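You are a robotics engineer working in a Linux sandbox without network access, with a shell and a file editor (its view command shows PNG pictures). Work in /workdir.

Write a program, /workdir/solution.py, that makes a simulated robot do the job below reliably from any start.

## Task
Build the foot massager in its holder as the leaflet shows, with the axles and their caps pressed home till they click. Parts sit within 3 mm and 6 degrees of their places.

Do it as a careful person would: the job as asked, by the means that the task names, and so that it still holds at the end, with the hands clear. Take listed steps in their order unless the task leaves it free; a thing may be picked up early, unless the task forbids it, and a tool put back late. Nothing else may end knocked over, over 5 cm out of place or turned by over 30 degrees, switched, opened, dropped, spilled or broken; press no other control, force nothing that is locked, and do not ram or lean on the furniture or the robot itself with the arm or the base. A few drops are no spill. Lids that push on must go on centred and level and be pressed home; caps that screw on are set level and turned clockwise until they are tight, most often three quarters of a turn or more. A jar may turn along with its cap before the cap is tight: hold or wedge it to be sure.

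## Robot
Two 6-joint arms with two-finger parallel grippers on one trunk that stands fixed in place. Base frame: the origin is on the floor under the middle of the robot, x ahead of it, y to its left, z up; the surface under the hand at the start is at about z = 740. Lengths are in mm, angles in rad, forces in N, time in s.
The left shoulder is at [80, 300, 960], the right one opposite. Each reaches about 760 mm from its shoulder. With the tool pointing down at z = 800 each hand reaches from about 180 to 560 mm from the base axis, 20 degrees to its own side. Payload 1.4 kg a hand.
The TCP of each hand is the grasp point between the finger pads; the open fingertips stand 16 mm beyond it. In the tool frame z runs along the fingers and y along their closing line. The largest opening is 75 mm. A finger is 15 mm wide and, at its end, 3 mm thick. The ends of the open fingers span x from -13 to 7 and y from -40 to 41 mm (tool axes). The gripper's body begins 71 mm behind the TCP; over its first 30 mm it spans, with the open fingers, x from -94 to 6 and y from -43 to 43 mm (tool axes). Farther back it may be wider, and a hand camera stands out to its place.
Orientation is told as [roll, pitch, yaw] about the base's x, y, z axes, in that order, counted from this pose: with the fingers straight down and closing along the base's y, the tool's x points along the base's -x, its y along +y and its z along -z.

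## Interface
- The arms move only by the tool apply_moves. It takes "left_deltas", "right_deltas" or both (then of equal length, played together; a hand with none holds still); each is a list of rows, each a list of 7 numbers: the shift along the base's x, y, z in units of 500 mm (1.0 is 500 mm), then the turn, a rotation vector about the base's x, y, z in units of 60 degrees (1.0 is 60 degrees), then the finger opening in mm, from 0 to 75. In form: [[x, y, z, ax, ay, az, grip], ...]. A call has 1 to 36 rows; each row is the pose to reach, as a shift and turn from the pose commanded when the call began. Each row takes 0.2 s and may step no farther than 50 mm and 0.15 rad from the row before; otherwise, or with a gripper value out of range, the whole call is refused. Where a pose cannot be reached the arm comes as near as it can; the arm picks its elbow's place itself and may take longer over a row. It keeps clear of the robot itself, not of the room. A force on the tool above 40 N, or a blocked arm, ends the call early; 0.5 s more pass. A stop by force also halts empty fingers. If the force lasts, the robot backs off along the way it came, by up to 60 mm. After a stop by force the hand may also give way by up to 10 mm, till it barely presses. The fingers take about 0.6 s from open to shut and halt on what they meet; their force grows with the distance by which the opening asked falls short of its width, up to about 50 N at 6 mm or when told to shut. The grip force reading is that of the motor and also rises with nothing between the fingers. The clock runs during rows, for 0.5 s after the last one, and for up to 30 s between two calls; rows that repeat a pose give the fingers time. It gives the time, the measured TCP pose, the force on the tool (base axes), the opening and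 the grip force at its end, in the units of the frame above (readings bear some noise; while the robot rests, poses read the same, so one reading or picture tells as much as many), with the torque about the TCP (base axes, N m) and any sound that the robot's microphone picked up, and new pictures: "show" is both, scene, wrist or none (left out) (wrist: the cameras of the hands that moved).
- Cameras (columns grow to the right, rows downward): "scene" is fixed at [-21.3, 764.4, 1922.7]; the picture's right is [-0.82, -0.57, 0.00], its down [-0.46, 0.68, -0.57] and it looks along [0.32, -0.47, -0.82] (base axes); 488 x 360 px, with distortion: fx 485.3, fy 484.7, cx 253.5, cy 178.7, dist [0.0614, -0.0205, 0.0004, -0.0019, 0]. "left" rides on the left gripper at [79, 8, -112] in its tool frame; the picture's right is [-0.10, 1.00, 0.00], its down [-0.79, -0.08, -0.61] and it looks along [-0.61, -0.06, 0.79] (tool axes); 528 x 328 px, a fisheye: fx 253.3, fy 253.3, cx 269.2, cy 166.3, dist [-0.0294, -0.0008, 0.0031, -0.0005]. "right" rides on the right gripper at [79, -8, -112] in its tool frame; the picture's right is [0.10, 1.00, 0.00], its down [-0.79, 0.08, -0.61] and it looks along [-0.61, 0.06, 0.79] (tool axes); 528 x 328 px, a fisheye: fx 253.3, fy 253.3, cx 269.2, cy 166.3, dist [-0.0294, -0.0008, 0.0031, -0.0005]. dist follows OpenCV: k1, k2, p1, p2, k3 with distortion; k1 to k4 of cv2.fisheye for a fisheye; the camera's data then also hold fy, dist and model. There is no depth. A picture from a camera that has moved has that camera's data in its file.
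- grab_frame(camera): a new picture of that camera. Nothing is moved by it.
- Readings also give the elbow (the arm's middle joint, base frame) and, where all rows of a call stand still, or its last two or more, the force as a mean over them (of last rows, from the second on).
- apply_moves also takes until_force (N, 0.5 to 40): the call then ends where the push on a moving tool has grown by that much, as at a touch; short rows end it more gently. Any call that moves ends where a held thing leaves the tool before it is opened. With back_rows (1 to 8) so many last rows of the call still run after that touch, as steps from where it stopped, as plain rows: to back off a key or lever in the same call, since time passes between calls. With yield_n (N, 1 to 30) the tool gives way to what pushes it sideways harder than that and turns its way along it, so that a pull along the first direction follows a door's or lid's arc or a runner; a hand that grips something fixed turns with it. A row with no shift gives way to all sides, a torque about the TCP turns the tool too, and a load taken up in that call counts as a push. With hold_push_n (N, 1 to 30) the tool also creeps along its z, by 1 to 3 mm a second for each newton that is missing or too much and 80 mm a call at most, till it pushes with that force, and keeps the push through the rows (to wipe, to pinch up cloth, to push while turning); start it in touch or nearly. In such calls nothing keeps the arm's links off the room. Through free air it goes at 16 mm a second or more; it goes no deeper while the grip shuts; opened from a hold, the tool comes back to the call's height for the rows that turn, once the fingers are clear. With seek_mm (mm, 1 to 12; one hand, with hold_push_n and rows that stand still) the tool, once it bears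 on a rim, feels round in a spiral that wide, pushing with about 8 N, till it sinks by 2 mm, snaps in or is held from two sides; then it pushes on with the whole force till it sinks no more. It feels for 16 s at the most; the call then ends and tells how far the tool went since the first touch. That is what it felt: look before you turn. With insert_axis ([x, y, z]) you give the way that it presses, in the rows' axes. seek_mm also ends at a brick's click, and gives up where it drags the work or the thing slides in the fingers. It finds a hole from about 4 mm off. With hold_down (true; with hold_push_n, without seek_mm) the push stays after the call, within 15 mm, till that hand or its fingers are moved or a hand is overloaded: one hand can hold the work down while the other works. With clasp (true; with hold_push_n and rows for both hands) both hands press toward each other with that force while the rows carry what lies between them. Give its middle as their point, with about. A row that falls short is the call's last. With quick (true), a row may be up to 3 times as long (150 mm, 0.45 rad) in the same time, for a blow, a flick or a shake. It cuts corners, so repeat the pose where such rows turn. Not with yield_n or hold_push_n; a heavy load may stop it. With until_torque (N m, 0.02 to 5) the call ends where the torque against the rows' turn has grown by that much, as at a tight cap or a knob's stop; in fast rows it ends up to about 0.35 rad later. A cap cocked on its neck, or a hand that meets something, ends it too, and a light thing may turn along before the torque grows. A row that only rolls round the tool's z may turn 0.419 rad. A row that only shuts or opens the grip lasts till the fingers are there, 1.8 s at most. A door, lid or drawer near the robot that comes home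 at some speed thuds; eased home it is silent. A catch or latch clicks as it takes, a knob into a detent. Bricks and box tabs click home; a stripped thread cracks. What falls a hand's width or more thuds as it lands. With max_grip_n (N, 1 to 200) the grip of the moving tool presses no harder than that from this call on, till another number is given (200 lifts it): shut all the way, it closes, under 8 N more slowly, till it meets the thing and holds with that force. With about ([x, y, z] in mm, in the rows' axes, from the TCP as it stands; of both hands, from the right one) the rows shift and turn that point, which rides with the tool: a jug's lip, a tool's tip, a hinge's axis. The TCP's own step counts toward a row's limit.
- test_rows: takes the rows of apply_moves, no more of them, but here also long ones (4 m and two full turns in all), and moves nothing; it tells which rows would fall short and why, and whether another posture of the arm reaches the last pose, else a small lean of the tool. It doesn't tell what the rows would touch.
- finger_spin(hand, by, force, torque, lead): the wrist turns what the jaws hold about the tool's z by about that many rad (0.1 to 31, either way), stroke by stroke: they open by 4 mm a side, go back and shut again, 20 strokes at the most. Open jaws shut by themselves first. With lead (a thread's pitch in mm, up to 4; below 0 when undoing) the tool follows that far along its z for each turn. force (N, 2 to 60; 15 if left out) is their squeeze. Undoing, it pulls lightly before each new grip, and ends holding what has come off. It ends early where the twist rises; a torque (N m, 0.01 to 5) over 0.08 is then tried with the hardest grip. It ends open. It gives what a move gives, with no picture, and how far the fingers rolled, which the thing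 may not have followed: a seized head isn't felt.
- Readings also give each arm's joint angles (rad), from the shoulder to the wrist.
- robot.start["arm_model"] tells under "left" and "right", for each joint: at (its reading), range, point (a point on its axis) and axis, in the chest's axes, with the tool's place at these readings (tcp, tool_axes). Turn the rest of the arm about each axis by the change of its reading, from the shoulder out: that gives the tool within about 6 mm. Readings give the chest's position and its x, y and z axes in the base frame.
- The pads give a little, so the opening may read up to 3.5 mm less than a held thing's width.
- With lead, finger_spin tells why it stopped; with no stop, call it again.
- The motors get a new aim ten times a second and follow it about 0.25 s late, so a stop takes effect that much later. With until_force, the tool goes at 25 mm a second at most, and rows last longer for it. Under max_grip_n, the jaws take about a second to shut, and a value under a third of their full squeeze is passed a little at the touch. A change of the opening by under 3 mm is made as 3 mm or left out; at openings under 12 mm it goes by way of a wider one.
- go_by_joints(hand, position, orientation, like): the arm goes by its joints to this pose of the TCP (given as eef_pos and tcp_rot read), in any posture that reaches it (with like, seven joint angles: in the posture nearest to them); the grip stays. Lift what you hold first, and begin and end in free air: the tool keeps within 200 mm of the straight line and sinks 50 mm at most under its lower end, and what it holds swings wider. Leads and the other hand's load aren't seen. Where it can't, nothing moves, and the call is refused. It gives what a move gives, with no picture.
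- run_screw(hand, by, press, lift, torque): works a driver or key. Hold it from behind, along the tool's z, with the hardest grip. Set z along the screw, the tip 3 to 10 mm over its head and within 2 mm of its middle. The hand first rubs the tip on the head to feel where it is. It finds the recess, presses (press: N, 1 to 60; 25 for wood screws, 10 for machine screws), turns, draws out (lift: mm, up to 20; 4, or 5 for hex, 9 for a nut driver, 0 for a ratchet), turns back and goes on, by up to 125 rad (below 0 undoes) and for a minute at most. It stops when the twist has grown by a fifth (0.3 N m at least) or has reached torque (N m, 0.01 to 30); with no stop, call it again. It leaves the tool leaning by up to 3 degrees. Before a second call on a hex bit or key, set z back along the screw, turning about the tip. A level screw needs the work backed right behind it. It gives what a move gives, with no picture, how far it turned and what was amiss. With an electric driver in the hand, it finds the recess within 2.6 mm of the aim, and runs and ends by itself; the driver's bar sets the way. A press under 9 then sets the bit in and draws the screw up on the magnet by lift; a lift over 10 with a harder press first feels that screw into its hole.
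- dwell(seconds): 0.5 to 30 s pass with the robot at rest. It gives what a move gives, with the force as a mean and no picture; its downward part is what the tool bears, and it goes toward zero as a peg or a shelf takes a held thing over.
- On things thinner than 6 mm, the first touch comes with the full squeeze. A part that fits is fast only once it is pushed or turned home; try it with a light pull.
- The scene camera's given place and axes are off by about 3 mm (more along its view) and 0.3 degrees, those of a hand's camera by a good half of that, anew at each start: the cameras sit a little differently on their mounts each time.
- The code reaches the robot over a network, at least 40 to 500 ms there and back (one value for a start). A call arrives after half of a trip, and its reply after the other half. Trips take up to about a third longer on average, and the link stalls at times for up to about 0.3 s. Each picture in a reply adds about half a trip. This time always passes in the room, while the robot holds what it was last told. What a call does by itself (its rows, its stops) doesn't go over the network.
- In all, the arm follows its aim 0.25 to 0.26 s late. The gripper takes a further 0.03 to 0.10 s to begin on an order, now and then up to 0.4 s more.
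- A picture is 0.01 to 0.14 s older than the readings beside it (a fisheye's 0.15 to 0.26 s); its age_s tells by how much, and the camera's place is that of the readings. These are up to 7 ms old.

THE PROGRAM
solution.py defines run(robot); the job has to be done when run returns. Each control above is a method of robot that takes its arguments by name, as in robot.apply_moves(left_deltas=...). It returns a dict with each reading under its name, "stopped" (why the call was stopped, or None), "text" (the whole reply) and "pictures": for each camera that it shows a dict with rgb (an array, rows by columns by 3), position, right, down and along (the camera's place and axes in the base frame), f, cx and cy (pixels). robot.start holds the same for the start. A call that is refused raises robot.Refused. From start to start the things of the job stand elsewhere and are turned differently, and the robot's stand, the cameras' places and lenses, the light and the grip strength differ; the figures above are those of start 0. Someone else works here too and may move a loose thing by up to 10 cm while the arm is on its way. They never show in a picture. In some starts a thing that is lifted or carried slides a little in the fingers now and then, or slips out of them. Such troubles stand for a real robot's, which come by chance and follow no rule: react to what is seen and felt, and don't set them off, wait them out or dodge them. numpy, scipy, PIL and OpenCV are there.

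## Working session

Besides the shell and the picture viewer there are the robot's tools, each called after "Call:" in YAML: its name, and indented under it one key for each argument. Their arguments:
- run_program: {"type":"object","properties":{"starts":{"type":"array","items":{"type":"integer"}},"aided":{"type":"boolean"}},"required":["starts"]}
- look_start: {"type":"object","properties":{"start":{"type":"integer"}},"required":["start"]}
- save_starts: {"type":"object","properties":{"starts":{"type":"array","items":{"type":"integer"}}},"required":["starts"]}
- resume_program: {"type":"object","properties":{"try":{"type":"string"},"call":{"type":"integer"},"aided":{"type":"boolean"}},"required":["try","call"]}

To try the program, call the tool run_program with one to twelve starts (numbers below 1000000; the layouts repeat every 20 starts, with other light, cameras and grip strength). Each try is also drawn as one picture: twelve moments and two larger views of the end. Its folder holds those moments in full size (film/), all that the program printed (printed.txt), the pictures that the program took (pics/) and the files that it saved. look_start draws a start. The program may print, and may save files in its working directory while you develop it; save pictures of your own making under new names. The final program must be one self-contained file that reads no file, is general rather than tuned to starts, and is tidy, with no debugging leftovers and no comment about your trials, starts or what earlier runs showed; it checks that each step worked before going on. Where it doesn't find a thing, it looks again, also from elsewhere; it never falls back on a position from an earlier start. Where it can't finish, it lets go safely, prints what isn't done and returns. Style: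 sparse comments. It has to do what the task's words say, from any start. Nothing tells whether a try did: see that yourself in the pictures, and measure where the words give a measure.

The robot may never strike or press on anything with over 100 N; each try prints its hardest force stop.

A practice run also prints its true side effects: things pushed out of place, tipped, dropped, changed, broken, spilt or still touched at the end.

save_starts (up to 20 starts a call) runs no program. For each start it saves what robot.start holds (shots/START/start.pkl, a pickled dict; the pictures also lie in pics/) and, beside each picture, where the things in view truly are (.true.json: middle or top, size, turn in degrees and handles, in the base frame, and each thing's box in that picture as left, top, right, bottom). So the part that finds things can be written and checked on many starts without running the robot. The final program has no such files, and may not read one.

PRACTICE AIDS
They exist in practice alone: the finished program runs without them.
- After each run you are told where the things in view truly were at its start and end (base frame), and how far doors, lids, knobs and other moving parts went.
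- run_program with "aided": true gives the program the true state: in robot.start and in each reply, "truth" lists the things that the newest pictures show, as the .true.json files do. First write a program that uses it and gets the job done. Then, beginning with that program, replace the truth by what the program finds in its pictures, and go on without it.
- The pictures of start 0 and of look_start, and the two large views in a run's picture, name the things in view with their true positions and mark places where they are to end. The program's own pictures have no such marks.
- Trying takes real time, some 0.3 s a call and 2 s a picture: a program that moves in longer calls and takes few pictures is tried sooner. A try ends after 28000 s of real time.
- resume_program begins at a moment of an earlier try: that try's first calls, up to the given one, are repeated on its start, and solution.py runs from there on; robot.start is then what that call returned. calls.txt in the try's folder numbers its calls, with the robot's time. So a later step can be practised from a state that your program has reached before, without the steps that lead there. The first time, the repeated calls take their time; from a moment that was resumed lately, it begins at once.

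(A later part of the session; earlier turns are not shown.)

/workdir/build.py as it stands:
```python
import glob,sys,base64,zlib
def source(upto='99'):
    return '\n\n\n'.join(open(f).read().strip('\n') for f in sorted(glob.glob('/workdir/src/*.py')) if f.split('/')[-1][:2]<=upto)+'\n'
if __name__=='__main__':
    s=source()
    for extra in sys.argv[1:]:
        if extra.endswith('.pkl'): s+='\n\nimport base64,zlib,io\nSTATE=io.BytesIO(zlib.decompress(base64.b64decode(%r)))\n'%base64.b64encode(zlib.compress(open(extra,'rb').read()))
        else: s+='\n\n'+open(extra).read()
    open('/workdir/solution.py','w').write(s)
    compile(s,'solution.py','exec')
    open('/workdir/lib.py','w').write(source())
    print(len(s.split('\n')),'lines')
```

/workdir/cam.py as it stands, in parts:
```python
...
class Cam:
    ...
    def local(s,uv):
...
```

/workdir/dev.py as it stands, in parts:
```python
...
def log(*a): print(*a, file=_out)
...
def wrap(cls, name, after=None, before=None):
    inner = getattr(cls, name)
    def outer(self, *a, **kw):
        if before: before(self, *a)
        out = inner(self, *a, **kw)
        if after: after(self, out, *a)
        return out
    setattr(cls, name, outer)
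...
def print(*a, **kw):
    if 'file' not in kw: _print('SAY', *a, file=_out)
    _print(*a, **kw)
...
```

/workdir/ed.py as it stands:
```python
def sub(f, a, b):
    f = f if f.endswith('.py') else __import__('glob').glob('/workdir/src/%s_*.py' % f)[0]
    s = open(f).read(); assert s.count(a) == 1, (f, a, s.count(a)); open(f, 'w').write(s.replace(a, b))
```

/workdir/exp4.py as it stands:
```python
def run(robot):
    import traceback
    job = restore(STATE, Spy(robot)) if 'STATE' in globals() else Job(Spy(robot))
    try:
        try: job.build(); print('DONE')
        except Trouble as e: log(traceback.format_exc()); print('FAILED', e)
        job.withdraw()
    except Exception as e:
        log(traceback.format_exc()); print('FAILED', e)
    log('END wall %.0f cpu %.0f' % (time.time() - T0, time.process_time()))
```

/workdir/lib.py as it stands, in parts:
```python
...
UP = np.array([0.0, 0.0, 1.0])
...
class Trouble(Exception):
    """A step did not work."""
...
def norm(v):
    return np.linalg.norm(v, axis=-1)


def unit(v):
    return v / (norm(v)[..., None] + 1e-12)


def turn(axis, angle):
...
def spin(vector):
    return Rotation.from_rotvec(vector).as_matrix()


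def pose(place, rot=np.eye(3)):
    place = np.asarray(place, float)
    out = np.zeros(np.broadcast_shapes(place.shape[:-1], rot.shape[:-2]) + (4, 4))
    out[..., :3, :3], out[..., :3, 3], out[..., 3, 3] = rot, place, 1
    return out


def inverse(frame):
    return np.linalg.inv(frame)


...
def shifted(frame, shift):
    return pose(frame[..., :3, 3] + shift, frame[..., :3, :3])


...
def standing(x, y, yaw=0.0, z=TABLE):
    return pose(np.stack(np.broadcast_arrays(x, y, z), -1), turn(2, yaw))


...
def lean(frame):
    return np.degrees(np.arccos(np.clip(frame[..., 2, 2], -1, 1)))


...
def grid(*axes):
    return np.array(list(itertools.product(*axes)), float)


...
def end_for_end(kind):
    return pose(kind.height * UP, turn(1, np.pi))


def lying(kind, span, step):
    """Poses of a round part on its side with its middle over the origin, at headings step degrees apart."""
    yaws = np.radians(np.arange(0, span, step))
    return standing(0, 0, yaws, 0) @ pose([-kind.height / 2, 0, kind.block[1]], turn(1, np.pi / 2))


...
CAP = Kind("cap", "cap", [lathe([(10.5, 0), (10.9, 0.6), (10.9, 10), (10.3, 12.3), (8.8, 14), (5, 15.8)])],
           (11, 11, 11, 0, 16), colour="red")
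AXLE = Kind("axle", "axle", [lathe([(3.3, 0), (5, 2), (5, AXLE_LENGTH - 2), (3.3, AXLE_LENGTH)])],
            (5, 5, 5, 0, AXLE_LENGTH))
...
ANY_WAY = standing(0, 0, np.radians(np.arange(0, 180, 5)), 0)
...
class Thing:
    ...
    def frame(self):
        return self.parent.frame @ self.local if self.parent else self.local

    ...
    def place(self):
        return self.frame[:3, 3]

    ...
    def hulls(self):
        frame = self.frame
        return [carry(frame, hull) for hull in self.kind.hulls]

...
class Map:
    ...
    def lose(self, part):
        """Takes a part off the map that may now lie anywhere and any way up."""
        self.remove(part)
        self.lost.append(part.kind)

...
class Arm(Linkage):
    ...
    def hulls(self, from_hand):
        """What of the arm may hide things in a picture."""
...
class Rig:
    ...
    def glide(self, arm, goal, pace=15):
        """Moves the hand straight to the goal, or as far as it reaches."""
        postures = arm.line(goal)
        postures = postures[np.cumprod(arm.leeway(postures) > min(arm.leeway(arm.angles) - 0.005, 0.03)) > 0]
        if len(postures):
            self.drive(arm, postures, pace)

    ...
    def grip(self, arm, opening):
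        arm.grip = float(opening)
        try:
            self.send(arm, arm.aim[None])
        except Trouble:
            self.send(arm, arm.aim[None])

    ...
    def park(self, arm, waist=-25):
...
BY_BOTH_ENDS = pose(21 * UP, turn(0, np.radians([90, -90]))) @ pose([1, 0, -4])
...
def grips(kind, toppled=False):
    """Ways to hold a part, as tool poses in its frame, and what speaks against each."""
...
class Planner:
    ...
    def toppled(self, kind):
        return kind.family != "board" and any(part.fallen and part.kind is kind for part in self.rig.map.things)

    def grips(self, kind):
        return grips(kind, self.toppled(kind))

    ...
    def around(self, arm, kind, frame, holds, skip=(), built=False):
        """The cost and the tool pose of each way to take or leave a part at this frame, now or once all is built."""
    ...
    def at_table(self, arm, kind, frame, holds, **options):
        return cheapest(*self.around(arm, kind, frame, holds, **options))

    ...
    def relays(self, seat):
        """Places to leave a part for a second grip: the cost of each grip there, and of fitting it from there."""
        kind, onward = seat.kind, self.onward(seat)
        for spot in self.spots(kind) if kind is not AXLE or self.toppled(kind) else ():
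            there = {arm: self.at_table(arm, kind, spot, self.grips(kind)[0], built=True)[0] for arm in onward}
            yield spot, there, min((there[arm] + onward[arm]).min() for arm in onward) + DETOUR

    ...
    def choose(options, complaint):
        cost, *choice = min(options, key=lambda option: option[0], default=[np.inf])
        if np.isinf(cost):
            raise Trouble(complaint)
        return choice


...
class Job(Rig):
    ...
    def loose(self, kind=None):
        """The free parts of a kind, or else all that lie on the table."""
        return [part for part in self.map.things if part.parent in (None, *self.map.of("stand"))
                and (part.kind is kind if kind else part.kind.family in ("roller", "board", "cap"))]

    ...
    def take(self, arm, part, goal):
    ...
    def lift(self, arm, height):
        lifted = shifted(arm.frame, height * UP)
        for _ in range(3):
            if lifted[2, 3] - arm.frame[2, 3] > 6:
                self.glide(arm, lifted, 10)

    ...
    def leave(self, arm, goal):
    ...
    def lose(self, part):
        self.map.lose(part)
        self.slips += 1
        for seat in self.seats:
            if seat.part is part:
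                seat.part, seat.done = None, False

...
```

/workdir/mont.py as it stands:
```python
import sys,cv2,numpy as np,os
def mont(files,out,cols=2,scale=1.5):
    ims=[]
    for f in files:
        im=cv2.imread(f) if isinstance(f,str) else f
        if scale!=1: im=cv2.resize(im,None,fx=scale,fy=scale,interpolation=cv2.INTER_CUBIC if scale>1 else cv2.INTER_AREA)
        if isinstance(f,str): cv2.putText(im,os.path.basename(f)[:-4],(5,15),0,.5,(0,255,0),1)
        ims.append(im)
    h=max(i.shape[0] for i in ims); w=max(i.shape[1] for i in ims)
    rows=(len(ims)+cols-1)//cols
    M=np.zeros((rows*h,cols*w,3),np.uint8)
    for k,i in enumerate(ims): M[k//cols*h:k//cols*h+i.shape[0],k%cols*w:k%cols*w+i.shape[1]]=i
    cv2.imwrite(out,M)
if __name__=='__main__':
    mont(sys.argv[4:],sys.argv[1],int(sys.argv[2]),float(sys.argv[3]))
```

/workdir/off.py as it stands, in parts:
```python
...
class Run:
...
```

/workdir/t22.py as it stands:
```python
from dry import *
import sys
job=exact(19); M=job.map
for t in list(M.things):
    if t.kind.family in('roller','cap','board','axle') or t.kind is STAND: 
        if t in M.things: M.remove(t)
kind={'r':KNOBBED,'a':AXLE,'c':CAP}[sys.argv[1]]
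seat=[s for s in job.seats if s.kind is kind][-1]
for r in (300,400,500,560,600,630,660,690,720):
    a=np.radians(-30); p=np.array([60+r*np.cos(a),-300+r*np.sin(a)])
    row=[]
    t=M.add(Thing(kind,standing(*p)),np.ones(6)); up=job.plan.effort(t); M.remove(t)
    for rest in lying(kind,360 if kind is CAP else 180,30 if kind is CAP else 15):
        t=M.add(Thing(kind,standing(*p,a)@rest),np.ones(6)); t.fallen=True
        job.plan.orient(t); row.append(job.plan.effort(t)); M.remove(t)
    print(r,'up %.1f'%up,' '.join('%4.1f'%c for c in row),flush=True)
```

```bash
cd /workdir; cat exp10.py exp13.py; grep -n "PLAN\|CHECKPOINT\|SAY\|RELAY\|REDO" runs/039_start59/log.txt | cut -c1-130 | head -60 | grep -B1 "PLAN\|SAY\|REDO\|RELAY" | grep -v "^--"
```

```text
# practice only: lets a carried part fall, to exercise the recovery
CAP_CALLS, CAP_WALL = 1500, 5600
_fit = Job.fit
def fit(job, arm, seat, goal):
    if not hasattr(job, 'drops'):
        rng = np.random.default_rng(int(abs(job.robot.start['left_eef_pos'][0] * 10 + job.robot.start['right_eef_pos'][1] * 1000)))
        index = lambda *families: [k for k, s in enumerate(job.seats) if s.kind.family in families]
        job.drops = {int(rng.choice(index('roller'))): rng.choice([0.03, 0.3]), int(rng.choice(index(rng.choice(['axle', 'cap', 'cap', 'board'])))): rng.choice([0.03, 0.3])}
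        log('DROPS', job.drops)
    share = job.drops.pop(job.seats.index(seat), None)
    if share is not None:
        postures = arm.posture(shifted(goal, (seat.entry + seat.hover) * UP)[None])
        job.make_way(arm, postures)
        way = job.route(arm, postures[0])
        job.drive(arm, way[:max(1, int(len(way) * share))])
        log('DROP #%d' % job.robot.n, seat, arm.load.place.round())
        job.grip(arm, arm.width + 10); job.grip(arm, 0)
        raise Trouble('let fall on purpose')
    return _fit(job, arm, seat, goal)
Job.fit = fit
# practice only: stop after the axles
def _stop(job, out, step):
    if step[0].kind is AXLE: raise RuntimeError('AXLES DONE')
wrap(Job, 'inspect', _stop)
17:CHECKPOINT 24 clock 56.4 wall 43 cpu 9
19:PLAN #25 the axle at -14 mm over hole 3 right [ 638. -376.  748.] [ 0.41 -0.76 -0.5 ]
35:CHECKPOINT 63 clock 131.3 wall 125 cpu 13
37:PLAN #64 the axle at -14 mm over hole 2 right [ 630. -424.  748.] [ 0.43 -0.75 -0.5 ]
54:CHECKPOINT 99 clock 203.8 wall 204 cpu 18
56:PLAN #100 the axle at -14 mm over hole 1 right [ 622. -472.  748.] [ 0.69 -0.52 -0.5 ]
74:CHECKPOINT 140 clock 286.2 wall 291 cpu 23
76:PLAN #141 the ribbed roller at 0 mm over hole 3 right [482. 129. 740.] [ 0.43  0.56 -0.71]
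91:CHECKPOINT 169 clock 338.1 wall 359 cpu 27
93:PLAN #170 the knobbed roller at 0 mm over hole 2 right [ 363. -453.  740.] [ 0.06 -0.7  -0.71]
108:CHECKPOINT 193 clock 385.3 wall 417 cpu 32
110:PLAN #194 the ribbed roller at 0 mm over hole 1 right [ 618. -205.  740.] [ 0.37  0.6  -0.71]
130:CHECKPOINT 230 clock 451.6 wall 495 cpu 38
132:PLAN #231 the knobbed roller at 42 mm over hole 3 right [ 627. -578.  740.] [ 0.62 -0.34 -0.71]
151:CHECKPOINT 262 clock 513.4 wall 558 cpu 44
153:PLAN #263 the ribbed roller at 42 mm over hole 2 right [ 357. -157.  740.] [ 0.57  0.01 -0.82]
167:CHECKPOINT 286 clock 558.3 wall 611 cpu 49
169:PLAN #287 the knobbed roller at 42 mm over hole 1 right [411. 223. 740.] [ 0.57  0.42 -0.71]
185:CHECKPOINT 316 clock 621.8 wall 675 cpu 54
187:PLAN #317 the middle rail at 84 mm over hole 2 right [512.  45. 740.] [ 0.69 -0.14 -0.71]
206:CHECKPOINT 349 clock 684.7 wall 746 cpu 61
208:PLAN #350 the knobbed roller at 98 mm over hole 3 left [ 293. -179.  740.] [ 0.29 -0.71 -0.64]
228:CHECKPOINT 385 clock 751.1 wall 813 cpu 67
230:PLAN #386 the ribbed roller at 98 mm over hole 2 right [ 242. -112.  740.] [-0.27  0.71 -0.64]
244:CHECKPOINT 410 clock 801.1 wall 886 cpu 71
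246:PLAN #411 the knobbed roller at 98 mm over hole 1 right [ 495. -293.  740.] [ 0.21  0.61 -0.77]
261:CHECKPOINT 439 clock 851.1 wall 951 cpu 77
263:PLAN #440 the ribbed roller at 140 mm over hole 3 left [577. 158. 740.] [ 0.77  0.07 -0.64]
280:CHECKPOINT 473 clock 910.5 wall 1016 cpu 81
282:PLAN #474 the knobbed roller at 140 mm over hole 2 left [583. 235. 740.] [ 0.64 -0.52 -0.57]
298:CHECKPOINT 505 clock 967.0 wall 1091 cpu 86
300:PLAN #506 the ribbed roller at 140 mm over hole 1 right [ 641. -144.  740.] [ 0.26  0.72 -0.64]
316:CHECKPOINT 539 clock 1033.9 wall 1184 cpu 91
318:PLAN #540 the end board at 182 mm over hole 2 right [343.  82. 740.] [ 0.16  0.75 -0.64]
339:CHECKPOINT 573 clock 1096.3 wall 1293 cpu 96
341:PLAN #574 the cap at 201 mm over hole 3 right [ 429. -413.  740.] [ 0.27 -0.65 -0.71]
362:CHECKPOINT 607 clock 1152.3 wall 1506 cpu 102
364:PLAN #608 the cap at 201 mm over hole 2 right [ 341. -547.  740.] [ 0.7   0.06 -0.71]
386:CHECKPOINT 640 clock 1207.4 wall 1680 cpu 108
388:PLAN #641 the cap at 201 mm over hole 1 right [ 343. -395.  740.] [ 0.09 -0.7  -0.71]
411:SAY DONE
```

```bash
cd /workdir && cat > exp15.py <<'E'
# practice only: topples the first roller that is fetched, then has the job use that one
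CAP_CALLS, CAP_WALL = 520, 1800
_fetch0 = Job.fetch
def fetch(job, parts, seat, now=True):
    arm = _fetch0(job, [p for p in parts if p.fallen] or parts, seat, now)
    if not hasattr(job, 'dropped'):
        job.dropped = seat
        out = unit((arm.frame[:3, 3] - arm.base) * [1, 1, 0])
        axis = turn(2, TWIST) @ out
        centre = arm.load.hulls()[0].mean(0)
        goal = pose(centre - 25 * UP + BACK * out, spin(axis * ROLL)) @ pose(-centre) @ arm.frame
        job.glide(arm, goal)
        log('DROP #%d' % job.robot.n, seat, arm.load.place.round(), lean(arm.load.frame))
        job.grip(arm, 75); job.lift(arm, 40); job.grip(arm, 0)
        raise Trouble('let fall on purpose')
    return arm
Job.fetch = fetch
def _stop(job, out, seat):
    if getattr(job, 'dropped', None) is seat: raise RuntimeError('SEAT DONE')
wrap(Job, 'mount', _stop)
E
echo "TWIST, ROLL, BACK = 0.0, 0.9, -25" > par.py; python3 build.py dev.py runs/039_start59/state0230.pkl par.py exp15.py exp4.py
```

```text
2377 lines
```

Call:
resume_program:
  try: "039_start59"
  call: 230

```text
start 59: the program ran to its end; ended at 555 s after 51 calls; force stops 0; side effects: none; picture: runs/040_start59/film.png
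truly, at the start (base frame, mm): ribbed roller middle [244.0, -112.0, 761.0], turned 70.0 degrees; knobbed roller middle [496.0, -292.0, 761.0], turned 179.0 degrees; ribbed roller middle [579.0, 158.0, 761.0], turned -9.0 degrees; knobbed roller middle [295.0, -178.0, 761.0], turned 174.0 degrees; ribbed roller middle [484.0, 129.0, 761.0], turned -81.0 degrees; knobbed roller middle [413.0, 222.0, 761.0], turned 63.0 degrees; middle rail middle [513.0, 44.0, 747.0], turned -11.0 degrees; knobbed roller middle [628.0, -578.0, 761.0], turned 128.0 degrees; ribbed roller middle [359.0, -157.0, 761.0], turned -34.0 degrees; knobbed roller middle [364.0, -452.0, 761.0], turned -92.0 degrees; ribbed roller middle [619.0, -206.0, 761.0], turned -17.0 degrees; knobbed roller middle [585.0, 235.0, 761.0], turned -54.0 degrees; ribbed roller middle [643.0, -144.0, 761.0], turned -80.0 degrees; end board middle [345.0, 83.0, 749.0], turned -102.0 degrees; wooden axle middle [639.0, -377.0, 860.0], turned -98.0 degrees; wooden axle middle [632.0, -424.0, 860.0], turned -98.0 degrees
truly, at the end (base frame, mm): ribbed roller middle [244.0, -112.0, 761.0], turned 70.0 degrees; knobbed roller middle [496.0, -292.0, 761.0], turned 179.0 degrees; ribbed roller middle [579.0, 158.0, 761.0], turned -9.0 degrees; knobbed roller middle [295.0, -178.0, 761.0], turned 174.0 degrees; ribbed roller middle [479.0, -105.0, 785.0], turned -75.0 degrees; knobbed roller middle [413.0, 222.0, 761.0], turned 63.0 degrees; middle rail middle [513.0, 44.0, 747.0], turned -11.0 degrees; knobbed roller middle [480.0, -105.0, 827.0], turned 112.0 degrees; ribbed roller middle [359.0, -157.0, 761.0], turned -34.0 degrees; knobbed roller middle [479.0, -151.0, 785.0], turned 62.0 degrees; ribbed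 roller middle [480.0, -197.0, 785.0], turned -19.0 degrees; knobbed roller middle [585.0, 235.0, 761.0], turned -54.0 degrees; ribbed roller middle [643.0, -144.0, 761.0], turned -80.0 degrees; end board middle [345.0, 83.0, 749.0], turned -102.0 degrees; wooden axle middle [480.0, -105.0, 862.0], turned -76.0 degrees; wooden axle middle [479.0, -151.0, 862.0], turned 55.0 degrees
Trying again: let fall on purpose.
FAILED SEAT DONE
```

```bash
cd /workdir; ls runs | tail -3; grep -v "registered\|settle" runs/040_start59/log.txt | cut -c1-170 | head -50
```

```text
039_start57
039_start59
040_start59
CHECKPOINT 230 clock 451.9 wall 413 cpu 1
  look #231 scene moved [ 0. -0. -0.] 0.00deg sup 89097649988008099998093  0.4s
PLAN #231 the knobbed roller at 42 mm over hole 3 right [ 627. -578.  740.] [ 0.62 -0.34 -0.71]
  look #233 right moved [ 0.8 -0.3 -0.4] 0.18deg sup 980  0.2s
  look #235 right moved [-0.1 -0.5  0. ] 0.17deg sup 850  0.2s
  look #239 right moved [-0.1 -0.5 -0.1] 0.11deg sup 960 load [14.5 -0.9 22.5] [-41.4   0.  -39.2] 0.62 0.2s
  width 36.6 in hand [14.49 -0.9  22.45] [-0.73  0.   -0.69] 0.62
DROP #242 the knobbed roller at 42 mm over hole 3 [ 606. -553.  762.] 51.28105524643809
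SAY Trying again: let fall on purpose.
CHECKPOINT 248 clock 487.9 wall 443 cpu 3
  look #249 scene moved [ 0. -0. -0.] 0.00deg sup 9899756007008909990003  0.3s
  look #252 scene moved [ 0. -0.  0.] 0.00deg sup 9899755988008999997073  0.4s
  MAP #252  +kno[ 599. -563.][ 0.7   0.72 -0.  ]0.94
  look #256 right moved [0.7 0.6 0.3] 0.09deg sup 90  0.1s
  MAP #256  +kno[ 612. -549.][-0.  0.  1.]0.75
PLAN #256 the knobbed roller at 42 mm over hole 3 right [ 612. -549.  740.] [ 0.68  0.12 -0.72]
  look #258 right moved [ 0.2 -0.6  0. ] 0.14deg sup 009000007019  0.3s
  look #260 right moved [-0.7  0.6 -0.9] 0.22deg sup 00900007005  0.3s
  look #264 right moved [-0.4  0.  -0.1] 0.08deg sup 0090009005 load [15.1 -1.4 21.7] [-41.    0.7 -39.5] 0.57 0.2s
  width 36.6 in hand [15.12 -1.42 21.73] [-0.72  0.01 -0.69] 0.57
  look #272 right moved [-0.1  0.8  0.3] 0.23deg sup 999977099979 load [14.7 -1.4 21.1] [-39.7   0.4 -40.9] 0.90 0.7s
  look #272 left moved [ 0.7  2.  -1.6] 0.36deg sup 9979977980007099974079  0.8s
  look #276 right moved [ 0.1 -0.4 -0.1] 0.09deg sup 9999870799776 load [15.2 -1.5 21.2] [-40.8   0.5 -39.8] 0.68 0.7s
  look #276 left moved [ 0.   0.1 -0.1] 0.02deg sup 9979987980008079975076  0.8s
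  dipped #279 [  0.2   0.2 -18. ] [0.1 0.3] F [-2.4 -1.1  0.7]
   #280 ['heard: thud']
Traceback (most recent call last):
  File "solution.py", line 2371, in run
    try: job.build(); print('DONE')
         ~~~~~~~~~^^
  File "solution.py", line 2160, in build
    self.mount(seat)
    ~~~~~~~~~~^^^^^^
  File "solution.py", line 2295, in outer
    if after: after(self, out, *a)
              ~~~~~^^^^^^^^^^^^^^^
  File "solution.py", line 2363, in _stop
    if getattr(job, 'dropped', None) is seat: raise RuntimeError('SEAT DONE')
                                              ^^^^^^^^^^^^^^^^^^^^^^^^^^^^^^^
RuntimeError: SEAT DONE

SAY FAILED SEAT DONE
END wall 506 cpu 8
```

```bash
cd /workdir && echo "TWIST, ROLL, BACK = 0.0, 1.4, -5" > par.py; sed -i 's/centre - 25 \* UP/centre - 15 * UP/; s/job.grip(arm, 75); job.lift(arm, 40)/job.grip(arm, 60); job.glide(arm, arm.frame @ pose([0, 0, -45])); job.lift(arm, 40)/' exp15.py; python3 build.py dev.py runs/039_start59/state0230.pkl par.py exp15.py exp4.py
```

```text
2377 lines
```

Call:
resume_program:
  try: "039_start59"
  call: 230

```text
start 59: the program ran to its end; ended at 645 s after 96 calls; force stops 0; side effects: none; picture: runs/041_start59/film.png
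truly, at the start (base frame, mm): ribbed roller middle [244.0, -112.0, 761.0], turned 70.0 degrees; knobbed roller middle [496.0, -292.0, 761.0], turned 179.0 degrees; ribbed roller middle [579.0, 158.0, 761.0], turned -9.0 degrees; knobbed roller middle [295.0, -178.0, 761.0], turned 174.0 degrees; ribbed roller middle [484.0, 129.0, 761.0], turned -81.0 degrees; knobbed roller middle [413.0, 222.0, 761.0], turned 63.0 degrees; middle rail middle [513.0, 44.0, 747.0], turned -11.0 degrees; knobbed roller middle [628.0, -578.0, 761.0], turned 128.0 degrees; ribbed roller middle [359.0, -157.0, 761.0], turned -34.0 degrees; knobbed roller middle [364.0, -452.0, 761.0], turned -92.0 degrees; ribbed roller middle [619.0, -206.0, 761.0], turned -17.0 degrees; knobbed roller middle [585.0, 235.0, 761.0], turned -54.0 degrees; ribbed roller middle [643.0, -144.0, 761.0], turned -80.0 degrees; end board middle [345.0, 83.0, 749.0], turned -102.0 degrees; wooden axle middle [639.0, -377.0, 860.0], turned -98.0 degrees; wooden axle middle [632.0, -424.0, 860.0], turned -98.0 degrees
truly, at the end (base frame, mm): ribbed roller middle [244.0, -112.0, 761.0], turned 70.0 degrees; knobbed roller middle [496.0, -292.0, 761.0], turned 179.0 degrees; ribbed roller middle [579.0, 158.0, 761.0], turned -9.0 degrees; knobbed roller middle [295.0, -178.0, 761.0], turned 174.0 degrees; ribbed roller middle [480.0, -105.0, 785.0], turned -75.0 degrees; knobbed roller middle [413.0, 222.0, 761.0], turned 63.0 degrees; middle rail middle [513.0, 44.0, 747.0], turned -11.0 degrees; knobbed roller middle [661.0, -616.0, 758.0], turned -23.0 degrees; ribbed roller middle [359.0, -157.0, 761.0], turned -34.0 degrees; knobbed roller middle [479.0, -151.0, 785.0], turned 63.0 degrees; ribbed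 roller middle [480.0, -197.0, 785.0], turned -19.0 degrees; knobbed roller middle [585.0, 235.0, 761.0], turned -54.0 degrees; ribbed roller middle [643.0, -144.0, 761.0], turned -80.0 degrees; end board middle [345.0, 83.0, 749.0], turned -102.0 degrees; wooden axle middle [479.0, -105.0, 862.0], turned -76.0 degrees; wooden axle middle [479.0, -151.0, 862.0], turned 55.0 degrees
Trying again: let fall on purpose.
Trying again: no knobbed roller is within reach.
Trying again: the knobbed roller is not between the fingers.
Trying again: no knobbed roller is within reach.
Trying again: the knobbed roller is not between the fingers.
Trying again: no knobbed roller is within reach.
Trying again: no knobbed roller is within reach.
Trying again: the knobbed roller is not between the fingers.
Trying again: the knobbed roller is not between the fingers.
Trying again: the knobbed roller is not between the fingers.
Trying again: no knobbed roller is within reach.
Trying again: no knobbed roller is within reach.
FAILED the knobbed roller at 42 mm over hole 3 could not be fitted
```

```bash
cd /workdir && grep -v "registered\|^ *File\|^    " runs/041_start59/log.txt | cut -c1-150 | tail -n +7 | head -60
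```

```text
  look #240 right moved [ 0.5 -1.   0.4] 0.26deg sup 97 load [16.4 -1.4 23.4] [-41.9  -0.7 -38.6] 0.72 0.2s
  width 36.9 in hand [16.36 -1.38 23.36] [-0.74 -0.01 -0.68] 0.72
DROP #243 the knobbed roller at 42 mm over hole 3 [ 629. -560.  782.] 81.14564808049616
SAY Trying again: let fall on purpose.
CHECKPOINT 250 clock 493.0 wall 31 cpu 3
  look #251 scene moved [ 0. -0. -0.] 0.00deg sup 9799755900008908998073  0.4s
  MAP #251  +kno[ 649. -630.][ 0.41  0.91 -0.  ]1.00
  look #254 right moved [0. 0. 0.] 0.00deg sup   0.1s
  MAP #254  +kno[ 650. -630.][0.38 0.93 0.  ]0.73
SAY Trying again: no knobbed roller is within reach.
CHECKPOINT 256 clock 505.3 wall 42 cpu 7
  look #257 scene moved [ 0. -0. -0.] 0.00deg sup 98997565050089099900530  0.3s
PLAN #257 the knobbed roller at 42 mm over hole 3 right [ 666. -591.  759.] [ 0.75 -0.31 -0.59]
  look #259 right moved [ 0.9  0.2 -1.5] 0.17deg sup 907  0.1s
  look #261 right moved [ 0.4 -0.3  0.6] 0.05deg sup 905  0.2s
  settle #262 0 0 calls [ 0.1 -0.6  0.4 -0.4  0.1  0. ] -> [ 0.1 -0.6  0.4 -0.4  0.1  0. ]
SAY Trying again: the knobbed roller is not between the fingers.
CHECKPOINT 267 clock 526.4 wall 59 cpu 10
  look #268 scene moved [ 0.   0.  -0.1] 0.00deg sup 91906570880089099900039  0.4s
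SAY Trying again: no knobbed roller is within reach.
CHECKPOINT 270 clock 533.6 wall 66 cpu 13
  look #271 scene moved [-0.1  0.  -0. ] 0.02deg sup 90905460880089099900039  0.3s
PLAN #271 the knobbed roller at 42 mm over hole 3 right [ 667. -592.  759.] [ 0.74 -0.32 -0.59]
  look #273 right moved [1.6 0.2 0.2] 0.17deg sup 907  0.2s
  look #275 right moved [0.4 0.1 0.6] 0.03deg sup 905  0.2s
  settle #276 0 0 calls [-0.2  0.3  0.3  0.   0.3 -0.1] -> [-0.2  0.3  0.3  0.   0.3 -0.1]
SAY Trying again: the knobbed roller is not between the fingers.
CHECKPOINT 281 clock 553.2 wall 82 cpu 17
  look #282 scene moved [ 0.  0. -0.] 0.00deg sup 90906560880089099900037  0.3s
SAY Trying again: no knobbed roller is within reach.
CHECKPOINT 284 clock 560.0 wall 89 cpu 20
  look #285 scene moved [-0.  0. -0.] 0.01deg sup 90905460880089099900039  0.3s
SAY Trying again: no knobbed roller is within reach.
CHECKPOINT 286 clock 566.6 wall 95 cpu 23
  look #287 scene moved [-0.  0.  0.] 0.00deg sup 90995550880089099900039  0.4s
PLAN #287 the knobbed roller at 42 mm over hole 3 right [ 667. -593.  759.] [ 0.74 -0.32 -0.59]
  look #289 right moved [1.3 0.9 0.1] 0.16deg sup 907  0.1s
  look #291 right moved [ 0.8 -0.5  0.8] 0.21deg sup 905  0.1s
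  settle #292 0 0 calls [-0.1  1.5 -0.2  0.1  0.   0.1] -> [-0.1  1.5 -0.2  0.1  0.   0.1]
SAY Trying again: the knobbed roller is not between the fingers.
CHECKPOINT 297 clock 586.3 wall 111 cpu 27
  look #298 scene moved [ 0. -0. -0.] 0.00deg sup 91905560880089099900036  0.3s
PLAN #298 the knobbed roller at 42 mm over hole 3 right [ 667. -593.  759.] [ 0.74 -0.32 -0.59]
  look #300 right moved [2.2 1.1 0.2] 0.29deg sup 907  0.2s
  look #302 right moved [ 0.2 -0.5  1.3] 0.23deg sup 905  0.2s
  settle #303 0 0 calls [-0.7 -0.2  1.8  0.1  0.1  0. ] -> [-0.7 -0.2  1.8  0.1  0.1  0. ]
SAY Trying again: the knobbed roller is not between the fingers.
CHECKPOINT 308 clock 606.2 wall 127 cpu 30
  look #309 scene moved [ 0.  0. -0.] 0.00deg sup 92906560880089099900038  0.4s
PLAN #309 the knobbed roller at 42 mm over hole 3 right [ 667. -594.  759.] [ 0.74 -0.32 -0.59]
  look #311 right moved [ 2.1  0.7 -0.7] 0.29deg sup 907  0.2s
  look #313 right moved [ 0.1 -0.4  1.5] 0.37deg sup 905  0.2s
  settle #314 0 0 calls [-0.6 -0.5  1.4 -0.3 -0.   0. ] -> [-0.6 -0.5  1.4 -0.3 -0.   0. ]
SAY Trying again: the knobbed roller is not between the fingers.
CHECKPOINT 319 clock 626.1 wall 143 cpu 34
  look #320 scene moved [ 0.  0. -0.] 0.00deg sup 94906560880089099900038  0.3s
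SAY Trying again: no knobbed roller is within reach.
CHECKPOINT 323 clock 634.4 wall 150 cpu 36
  look #324 scene moved [-0.1  0.  -0. ] 0.02deg sup 90906560880089099900039  0.3s
SAY Trying again: no knobbed roller is within reach.
```

```bash
cd /workdir && cat > t23.py <<'E'
from off import *
R=Run(41,59)
for n in (256,267,270,281,284):
    job=R.job(n); job.plan.whim=0
    part=[p for p in job.map.things if p.fallen][0]; seat=job.steps[2][2]
    holds,against=job.plan.grips(part.kind); arm=job.arms[1]
    for way in (part.local, part.local@end_for_end(part.kind)):
        cost,frames=job.plan.around(arm,part.kind,way,holds,skip=[part])
        ok=np.argwhere(np.isfinite(cost))
        print(n,way[:3,0].round(2),[(int(i),int(j),round(cost[i,j],1),round(np.degrees(np.arccos(-frames[i,j,2,2])))) for i,j in ok])
    if n==256:
        for spot,there,rest in list(job.plan.relays(seat))[:14]: print(spot[:3,3].round(),there[arm][-2:].round(1),round(rest,1))
E
python3 t23.py; python3 mont.py v/m.png 2 0.6 runs/041_start59/o259_right.jpg runs/041_start59/o261_right.jpg; sed -n '/^26[2-6] /p' runs/041_start59/moves.txt | cut -c1-200
```

```text
256 [ 0.  0. -1.] [(41, 3, np.float64(2.5), 54)]
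256 [-0. -0.  1.] [(42, 12, np.float64(2.5), 54)]
[245. 435. 740.] [inf inf] 2.8
[224. 435. 759.] [inf inf] 2.4
[234. 417. 759.] [inf inf] 2.4
[256. 417. 759.] [inf inf] 4.9
[266. 435. 759.] [inf inf] inf
[256. 453. 759.] [inf inf] inf
[234. 453. 759.] [inf inf] 2.4
[320. 435. 740.] [inf inf] 2.6
[299. 435. 759.] [inf inf] 2.4
[310. 417. 759.] [inf inf] 2.4
[330. 417. 759.] [inf inf] 2.4
[341. 435. 759.] [inf inf] inf
[330. 453. 759.] [inf inf] 5.3
[310. 453. 759.] [inf inf] 2.4
267 [-0. -0.  1.] [(42, 12, np.float64(2.5), 54)]
267 [ 0.  0. -1.] [(41, 3, np.float64(2.5), 54)]
270 [ 0.  0. -1.] [(41, 3, np.float64(2.5), 54)]
270 [-0. -0.  1.] [(42, 12, np.float64(2.5), 54)]
281 [-0. -0.  1.] [(42, 12, np.float64(2.5), 54)]
281 [ 0.  0. -1.] [(41, 3, np.float64(2.5), 54)]
284 [ 0.  0. -1.] [(41, 3, np.float64(2.5), 54)]
284 [-0. -0.  1.] [(42, 12, np.float64(2.5), 54)]
262 right 7 daim [ 11.4  23.7 -12.9 -37.4  11.7  26.5] dq [  5.   20.5  -0.3 -31.1   5.9  22.5] lag [  7.  33.   1. -31.  21.  14.] F [-3.8  1.1  2.3] tau [ 0.46  0.66 -0.22 -0.37 -0.01  0.07] q [-0.5
263 right 1 daim [0. 0. 0. 0. 0. 0.] dq [ 0.2  2.4  0.3 -6.9  3.2  0.2] lag [  7.  31.   0. -24.  18.  13.] F [-2.5  1.1  2.2] tau [ 0.19  0.36 -0.68 -0.65  0.09  0.01] q [-0.52  1.27  0.94 -0.02  1.4
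264 right 1 daim [0. 0. 0. 0. 0. 0.] dq [ 1.8  1.2 -0.7 -2.4  3.9  0.2] lag [  5.  30.   1. -22.  14.  13.] F [-4.8  1.8  2.8] tau [ 0.4   0.6  -0.33 -0.44  0.04  0.05] q [-0.51  1.28  0.94 -0.02  1.4
265 right 7 daim [   2.9 -179.   -23.8  167.2  -14.4  -13.5] dq [   2.9 -101.1  -26.   136.1   -1.7    0. ] lag [  5. -48.   3.  10.   1.  -0.] F [-0.2  0.4 -3.4] tau [-0.19 -2.21 -1.42 -0.57  0.02 -0
266 right 5 daim [ -7.3 -43.7 -70.3 125.8  -0.4   0.9] dq [ -2.4 -48.8 -45.7 110.3   1.4   0.1] lag [  1. -43. -21.  25.  -1.   0.] F [-0.2  0.8 -2.3] tau [-0.41 -1.48 -1.   -0.4   0.08 -0.02] q [-0.5
```

View /workdir/v/m.png

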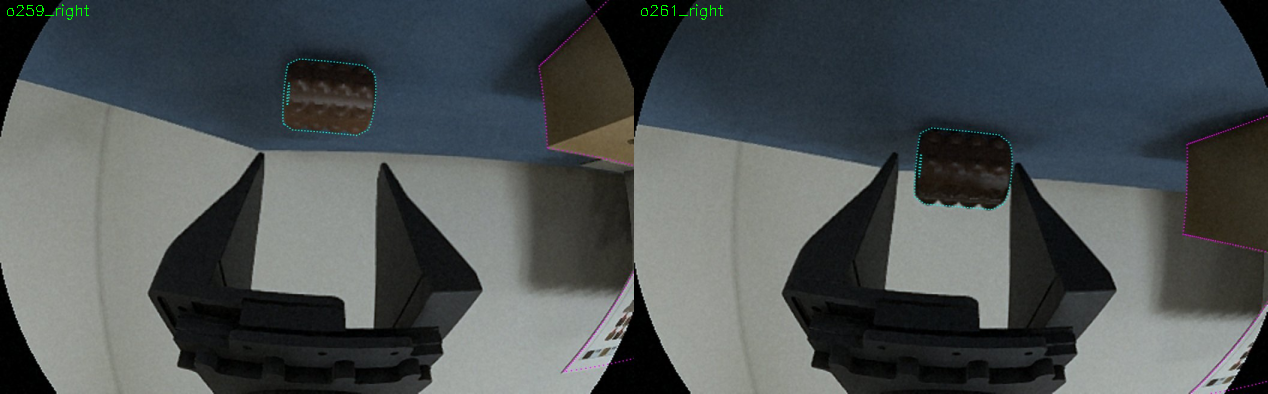

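```bash
cd /workdir && python3 - <<'E'
from ed import sub
sub('60', "return -6 < self.width - 2 * kind.block[1] < 3", 'return -6 < self.width - 2 * kind.block[1] < (6 if kind.family == "roller" else 3)')
sub('80', "BY_BOTH_ENDS = pose(21 * UP, turn(0, np.radians([90, -90]))) @ pose([1, 0, -4])\n", "")
sub('80', """        found += [(hold, 1) for hold in BY_BOTH_ENDS if kind.family == "roller"]
""", """        found += [(pose(21 * UP, turn(2, yaw) @ turn(0, side * np.pi / 2)) @ pose([1, 0, -4]), 1)
                  for yaw, side in grid((0, 0.1), (1, -1)) if kind.family == "roller"]
""")
sub('80', """        rests = {"board": ANY_WAY[::6], "axle": []}.get(kind.family, ANY_WAY[:1])
        if kind is AXLE or self.toppled(kind):
            rests = [*rests, *shifted(lying(kind, 360, 60), 6 * (kind is CAP) * UP)]
        while room.max() > kind.block[1] + 16 and len(found) < min(20 * len(rests), 60):
            place = places[room.argmax()]
            room[norm(places - place) < 65] = 0
""", """        rests = {"board": ANY_WAY[::6], "axle": []}.get(kind.family, ANY_WAY[:1])
        spacing, enough = 65, min(20 * len(rests), 60)
        if kind is AXLE or self.toppled(kind):
            rests, spacing, enough = [*rests, *shifted(lying(kind, 360, 60), 6 * (kind is CAP) * UP)], 100, 120
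        while room.max() > kind.block[1] + 16 and len(found) < enough:
            place = places[room.argmax()]
            room[norm(places - place) < spacing] = 0
""")
E
python3 build.py >/dev/null; python3 t22.py r | tail -5; python3 build.py dev.py runs/041_start59/state0250.pkl par.py exp15.py exp4.py; cat runs/041_start59/calls.txt | sed -n '250p'
```

```text
600 up 0.0 -0.1 -0.1 -0.1 -0.1  1.1  1.1  1.1  1.1  1.1 -0.1 -0.1 -0.1
630 up 0.0 -0.1 -0.1 -0.1  1.4  1.1  1.1  1.1  1.1  1.1  1.4 -0.1 -0.1
660 up 0.1 -0.1 -0.0  inf  inf  2.4  1.2  1.1  1.2  2.4  inf  inf -0.0
690 up 1.1  inf  inf  inf  inf  inf  3.9  3.6  3.9  inf  inf  inf  inf
720 up 3.5  inf  inf  inf  inf  inf  inf  inf  inf  inf  inf  inf  inf
2378 lines
250 493.0 s apply_moves
```

Call:
resume_program:
  try: "041_start59"
  call: 250

```text
start 59: the program ran to its end; ended at 619 s after 60 calls; force stops 0; side effects: none; picture: runs/042_start59/film.png
truly, at the start (base frame, mm): ribbed roller middle [244.0, -112.0, 761.0], turned 70.0 degrees; knobbed roller middle [496.0, -292.0, 761.0], turned 179.0 degrees; ribbed roller middle [579.0, 158.0, 761.0], turned -9.0 degrees; knobbed roller middle [295.0, -178.0, 761.0], turned 174.0 degrees; ribbed roller middle [484.0, 129.0, 761.0], turned -81.0 degrees; knobbed roller middle [413.0, 222.0, 761.0], turned 63.0 degrees; middle rail middle [513.0, 44.0, 747.0], turned -11.0 degrees; knobbed roller middle [628.0, -578.0, 761.0], turned 128.0 degrees; ribbed roller middle [359.0, -157.0, 761.0], turned -34.0 degrees; knobbed roller middle [364.0, -452.0, 761.0], turned -92.0 degrees; ribbed roller middle [619.0, -206.0, 761.0], turned -17.0 degrees; knobbed roller middle [585.0, 235.0, 761.0], turned -54.0 degrees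; ribbed roller middle [643.0, -144.0, 761.0], turned -80.0 degrees; end board middle [345.0, 83.0, 749.0], turned -102.0 degrees; wooden axle middle [639.0, -377.0, 860.0], turned -98.0 degrees; wooden axle middle [632.0, -424.0, 860.0], turned -98.0 degrees
truly, at the end (base frame, mm): ribbed roller middle [244.0, -112.0, 761.0], turned 70.0 degrees; knobbed roller middle [496.0, -292.0, 761.0], turned 179.0 degrees; ribbed roller middle [579.0, 158.0, 761.0], turned -9.0 degrees; knobbed roller middle [295.0, -178.0, 761.0], turned 174.0 degrees; ribbed roller middle [480.0, -105.0, 785.0], turned -77.0 degrees; knobbed roller middle [413.0, 222.0, 761.0], turned 63.0 degrees; middle rail middle [513.0, 44.0, 747.0], turned -11.0 degrees; knobbed roller middle [479.0, -105.0, 827.0], turned -43.0 degrees; ribbed roller middle [359.0, -157.0, 761.0], turned -34.0 degrees; knobbed roller middle [479.0, -151.0, 785.0], turned 63.0 degrees; ribbed roller middle [480.0, -197.0, 785.0], turned -19.0 degrees; knobbed roller middle [585.0, 235.0, 761.0], turned -54.0 degrees; ribbed roller middle [643.0, -144.0, 761.0], turned -80.0 degrees; end board middle [345.0, 83.0, 749.0], turned -102.0 degrees; wooden axle middle [479.0, -105.0, 862.0], turned -76.0 degrees; wooden axle middle [479.0, -151.0, 862.0], turned 55.0 degrees
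FAILED SEAT DONE
```

```bash
cd /workdir && grep -v "registered\|^ *File\|^    \|settle" runs/042_start59/log.txt | cut -c1-150 | head -50
```

```text
CHECKPOINT 250 clock 493.0 wall 26 cpu 0
  look #251 scene moved [0. 0. 0.] 0.00deg sup 9799755900008909997073  0.3s
  MAP #251  +kno[ 648. -629.][ 0.44  0.9  -0.  ]1.00
  look #254 right moved [0. 0. 0.] 0.00deg sup   0.1s
  MAP #254  +kno[ 651. -629.][0.38 0.93 0.  ]0.58
PLAN #254 the knobbed roller at 42 mm over hole 3 right [ 651. -629.  759.] [ 0.69 -0.28 -0.67]
  look #256 right moved [ 1.7  0.3 -0.5] 0.13deg sup 907  0.2s
  look #258 right moved [ 0.8 -0.   0.1] 0.06deg sup 906  0.2s
  look #261 right moved [ 0.2  0.5 -0.2] 0.10deg sup 904 load [ -1.3 -22.3   2.5] [ 1.  57.  -0.1] 0.48 0.1s
  width 41.7 in hand [ -1.32 -22.31   2.49] [ 0.02  1.   -0.  ] 0.48
RELAY leave [234. 102. 759.]
  look #266 right moved [ 0.2 -0.3 -0.4] 0.12deg sup 00800009880048770000907 load [ -1.3 -22.5   3. ] [ 0.5 57.   0.5] 0.77 0.4s
  look #275 right moved [-1.9  1.3 -0.1] 0.22deg sup 00900009880038890000909  0.4s
CHECKPOINT 275 clock 555.1 wall 117 cpu 19
  look #276 scene moved [0. 0. 0.] 0.00deg sup 98999799880085869980934  0.3s
PLAN #276 the knobbed roller at 42 mm over hole 3 left [236. 101. 759.] [-0.1  -0.17 -0.98]
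  look #279 left moved [1.9 0.6 0.1] 0.40deg sup 999000000007900087  0.4s
  look #281 left moved [ 0.2  0.5 -0.4] 0.14deg sup 9890000039058  0.3s
  look #285 left moved [-1.1 -0.8 -0.1] 0.23deg sup 99900000956 load [22.  -3.9  8.7] [-55.7  -1.9 -11.8] 0.66 0.3s
  width 37.2 in hand [22.01 -3.89  8.7 ] [-0.98 -0.03 -0.21] 0.66
  look #291 left moved [-0.2 -1.4  0.4] 0.42deg sup 999964 load [20.4 -4.3  7.8] [-55.7  -1.4 -12.1] 0.40 0.6s
  look #291 right moved [-1.4  0.8  0.4] 0.25deg sup 9499999009309064  0.6s
  look #295 left moved [ 0.3  0.1 -0.7] 0.19deg sup 49999067 load [20.5 -4.4  7.6] [-55.7  -1.4 -12.1] 0.72 0.6s
  look #295 right moved [-0.   0.1  0.1] 0.02deg sup 9499999009409067  0.6s
  look #300 left moved [ 1.5  0.9 -0.2] 0.24deg sup 49999067 load [20.6 -4.4  7.6] [-55.7  -1.4 -12.1] 0.74 0.6s
  look #300 right moved [-0.1  0.1  0. ] 0.02deg sup 9489999008409067  0.7s
  look #305 left moved [-0.3 -0.2 -0.2] 0.26deg sup 59999066 load [20.7 -4.4  7.5] [-55.7  -1.5 -12.2] 0.69 0.6s
  look #305 right moved [0. 0. 0.] 0.01deg sup 9599999009309066  0.6s
  dipped #308 [  0.2   0.2 -17.5] [0.4 0.8] F [-1.7  1.6  1.5]
   #309 ['heard: thud']
Traceback (most recent call last):
RuntimeError: SEAT DONE

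SAY FAILED SEAT DONE
END wall 179 cpu 24
```

```bash
cd /workdir && cat > exp16.py <<'E'
# practice only: lays the fallen roller far out, lengthwise, then has the job use it
_adv = Job.advance
def advance(job, seat):
    if not hasattr(job, 'laid'):
        job.laid = True
        part = [p for p in job.loose(seat.kind) if p.fallen][0]
        holds, against = job.plan.grips(part.kind); options = []
        arm = job.arms[0]
        for way in (part.local, part.local @ end_for_end(part.kind)):
            near, frames = job.plan.at_table(arm, part.kind, way, holds, skip=[part])
            for yaw in (0.62, 0.62 + np.pi):
                spot = standing(665, 530, yaw) @ lying(part.kind, 1, 1)[0]
                far, _ = job.plan.at_table(arm, part.kind, spot, holds)
                k = (near + far + against).argmin(); options.append(((near + far)[k], way, frames[k], spot))
        way, goal, spot = job.plan.choose(options, 'no way')
        part.local = way
        job.take(arm, part, goal); job.lift(arm, 52)
        cost, frames = job.plan.at_table(arm, part.kind, spot, inverse(part.local)[None])
        log('LAY', cost, frames[0][:3, 2])
        job.leave(arm, frames[0]); job.park(arm); job.lose(part)
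        return
    return _adv(job, seat)
Job.advance = advance
E
python3 build.py dev.py runs/042_start59/state0275.pkl par.py exp15.py exp16.py exp4.py; head -3 runs/042_start59/calls.txt; wc -l runs/042_start59/calls.txt
```

```text
2403 lines
1 2.5 s apply_moves
2 5.1 s apply_moves
3 8.8 s apply_moves
310 runs/042_start59/calls.txt
```

Call:
resume_program:
  try: "042_start59"
  call: 275

```text
start 59: the program ran to its end; ended at 788 s after 100 calls; force stops 0; side effects: fm roller7 on the floor; picture: runs/043_start59/film.png
truly, at the start (base frame, mm): ribbed roller middle [244.0, -112.0, 761.0], turned 70.0 degrees; knobbed roller middle [496.0, -292.0, 761.0], turned 179.0 degrees; ribbed roller middle [579.0, 158.0, 761.0], turned -9.0 degrees; knobbed roller middle [295.0, -178.0, 761.0], turned 174.0 degrees; ribbed roller middle [484.0, 129.0, 761.0], turned -81.0 degrees; knobbed roller middle [413.0, 222.0, 761.0], turned 63.0 degrees; middle rail middle [513.0, 44.0, 747.0], turned -11.0 degrees; knobbed roller middle [628.0, -578.0, 761.0], turned 128.0 degrees; ribbed roller middle [359.0, -157.0, 761.0], turned -34.0 degrees; knobbed roller middle [364.0, -452.0, 761.0], turned -92.0 degrees; ribbed roller middle [619.0, -206.0, 761.0], turned -17.0 degrees; knobbed roller middle [585.0, 235.0, 761.0], turned -54.0 degrees; ribbed roller middle [643.0, -144.0, 761.0], turned -80.0 degrees; end board middle [345.0, 83.0, 749.0], turned -102.0 degrees; wooden axle middle [639.0, -377.0, 860.0], turned -98.0 degrees; wooden axle middle [632.0, -424.0, 860.0], turned -98.0 degrees
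truly, at the end (base frame, mm): ribbed roller middle [244.0, -112.0, 761.0], turned 70.0 degrees; knobbed roller middle [496.0, -292.0, 761.0], turned 179.0 degrees; ribbed roller middle [579.0, 158.0, 761.0], turned -9.0 degrees; knobbed roller middle [295.0, -178.0, 761.0], turned 174.0 degrees; ribbed roller middle [480.0, -105.0, 785.0], turned -75.0 degrees; knobbed roller middle [480.0, -105.0, 827.0], turned 86.0 degrees; middle rail middle [513.0, 44.0, 747.0], turned -11.0 degrees; ribbed roller middle [359.0, -157.0, 761.0], turned -34.0 degrees; knobbed roller middle [479.0, -151.0, 785.0], turned 62.0 degrees; ribbed roller middle [480.0, -197.0, 785.0], turned -19.0 degrees; knobbed roller middle [585.0, 235.0, 761.0], turned -54.0 degrees; ribbed roller middle [643.0, -144.0, 761.0], turned -80.0 degrees; end board middle [345.0, 83.0, 749.0], turned -102.0 degrees; wooden axle middle [480.0, -104.0, 862.0], turned -76.0 degrees; wooden axle middle [479.0, -151.0, 862.0], turned 54.0 degrees; wooden axle middle [479.0, -197.0, 862.0], turned 31.0 degrees
FAILED SEAT DONE
```

```bash
cd /workdir && grep -v "registered\|^ *File\|^    \|settle\|look #" runs/043_start59/log.txt | cut -c1-150 | head -40
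```

```text
  width 36.9 in hand [ 17.08  -3.44 -14.2 ] [-0.68 -0.05  0.73] 0.39
LAY [0.14] [ 0.58  0.45 -0.68]
   #292 ['heard: thud, thud']
CHECKPOINT 295 clock 602.0 wall 111 cpu 2
PLAN #345 the knobbed roller at 42 mm over hole 3 right [409. 224. 740.] [ 0.57  0.42 -0.71]
  width 36.3 in hand [21.26 -1.98 22.8 ] [-0.73  0.02 -0.69] 0.43
  dipped #373 [ -0.5  -0.4 -17.1] [-0.4 -0.2] F [-2.  -0.8  0.1]
   #374 ['heard: thud']
Traceback (most recent call last):
RuntimeError: SEAT DONE

SAY FAILED SEAT DONE
END wall 252 cpu 16
```

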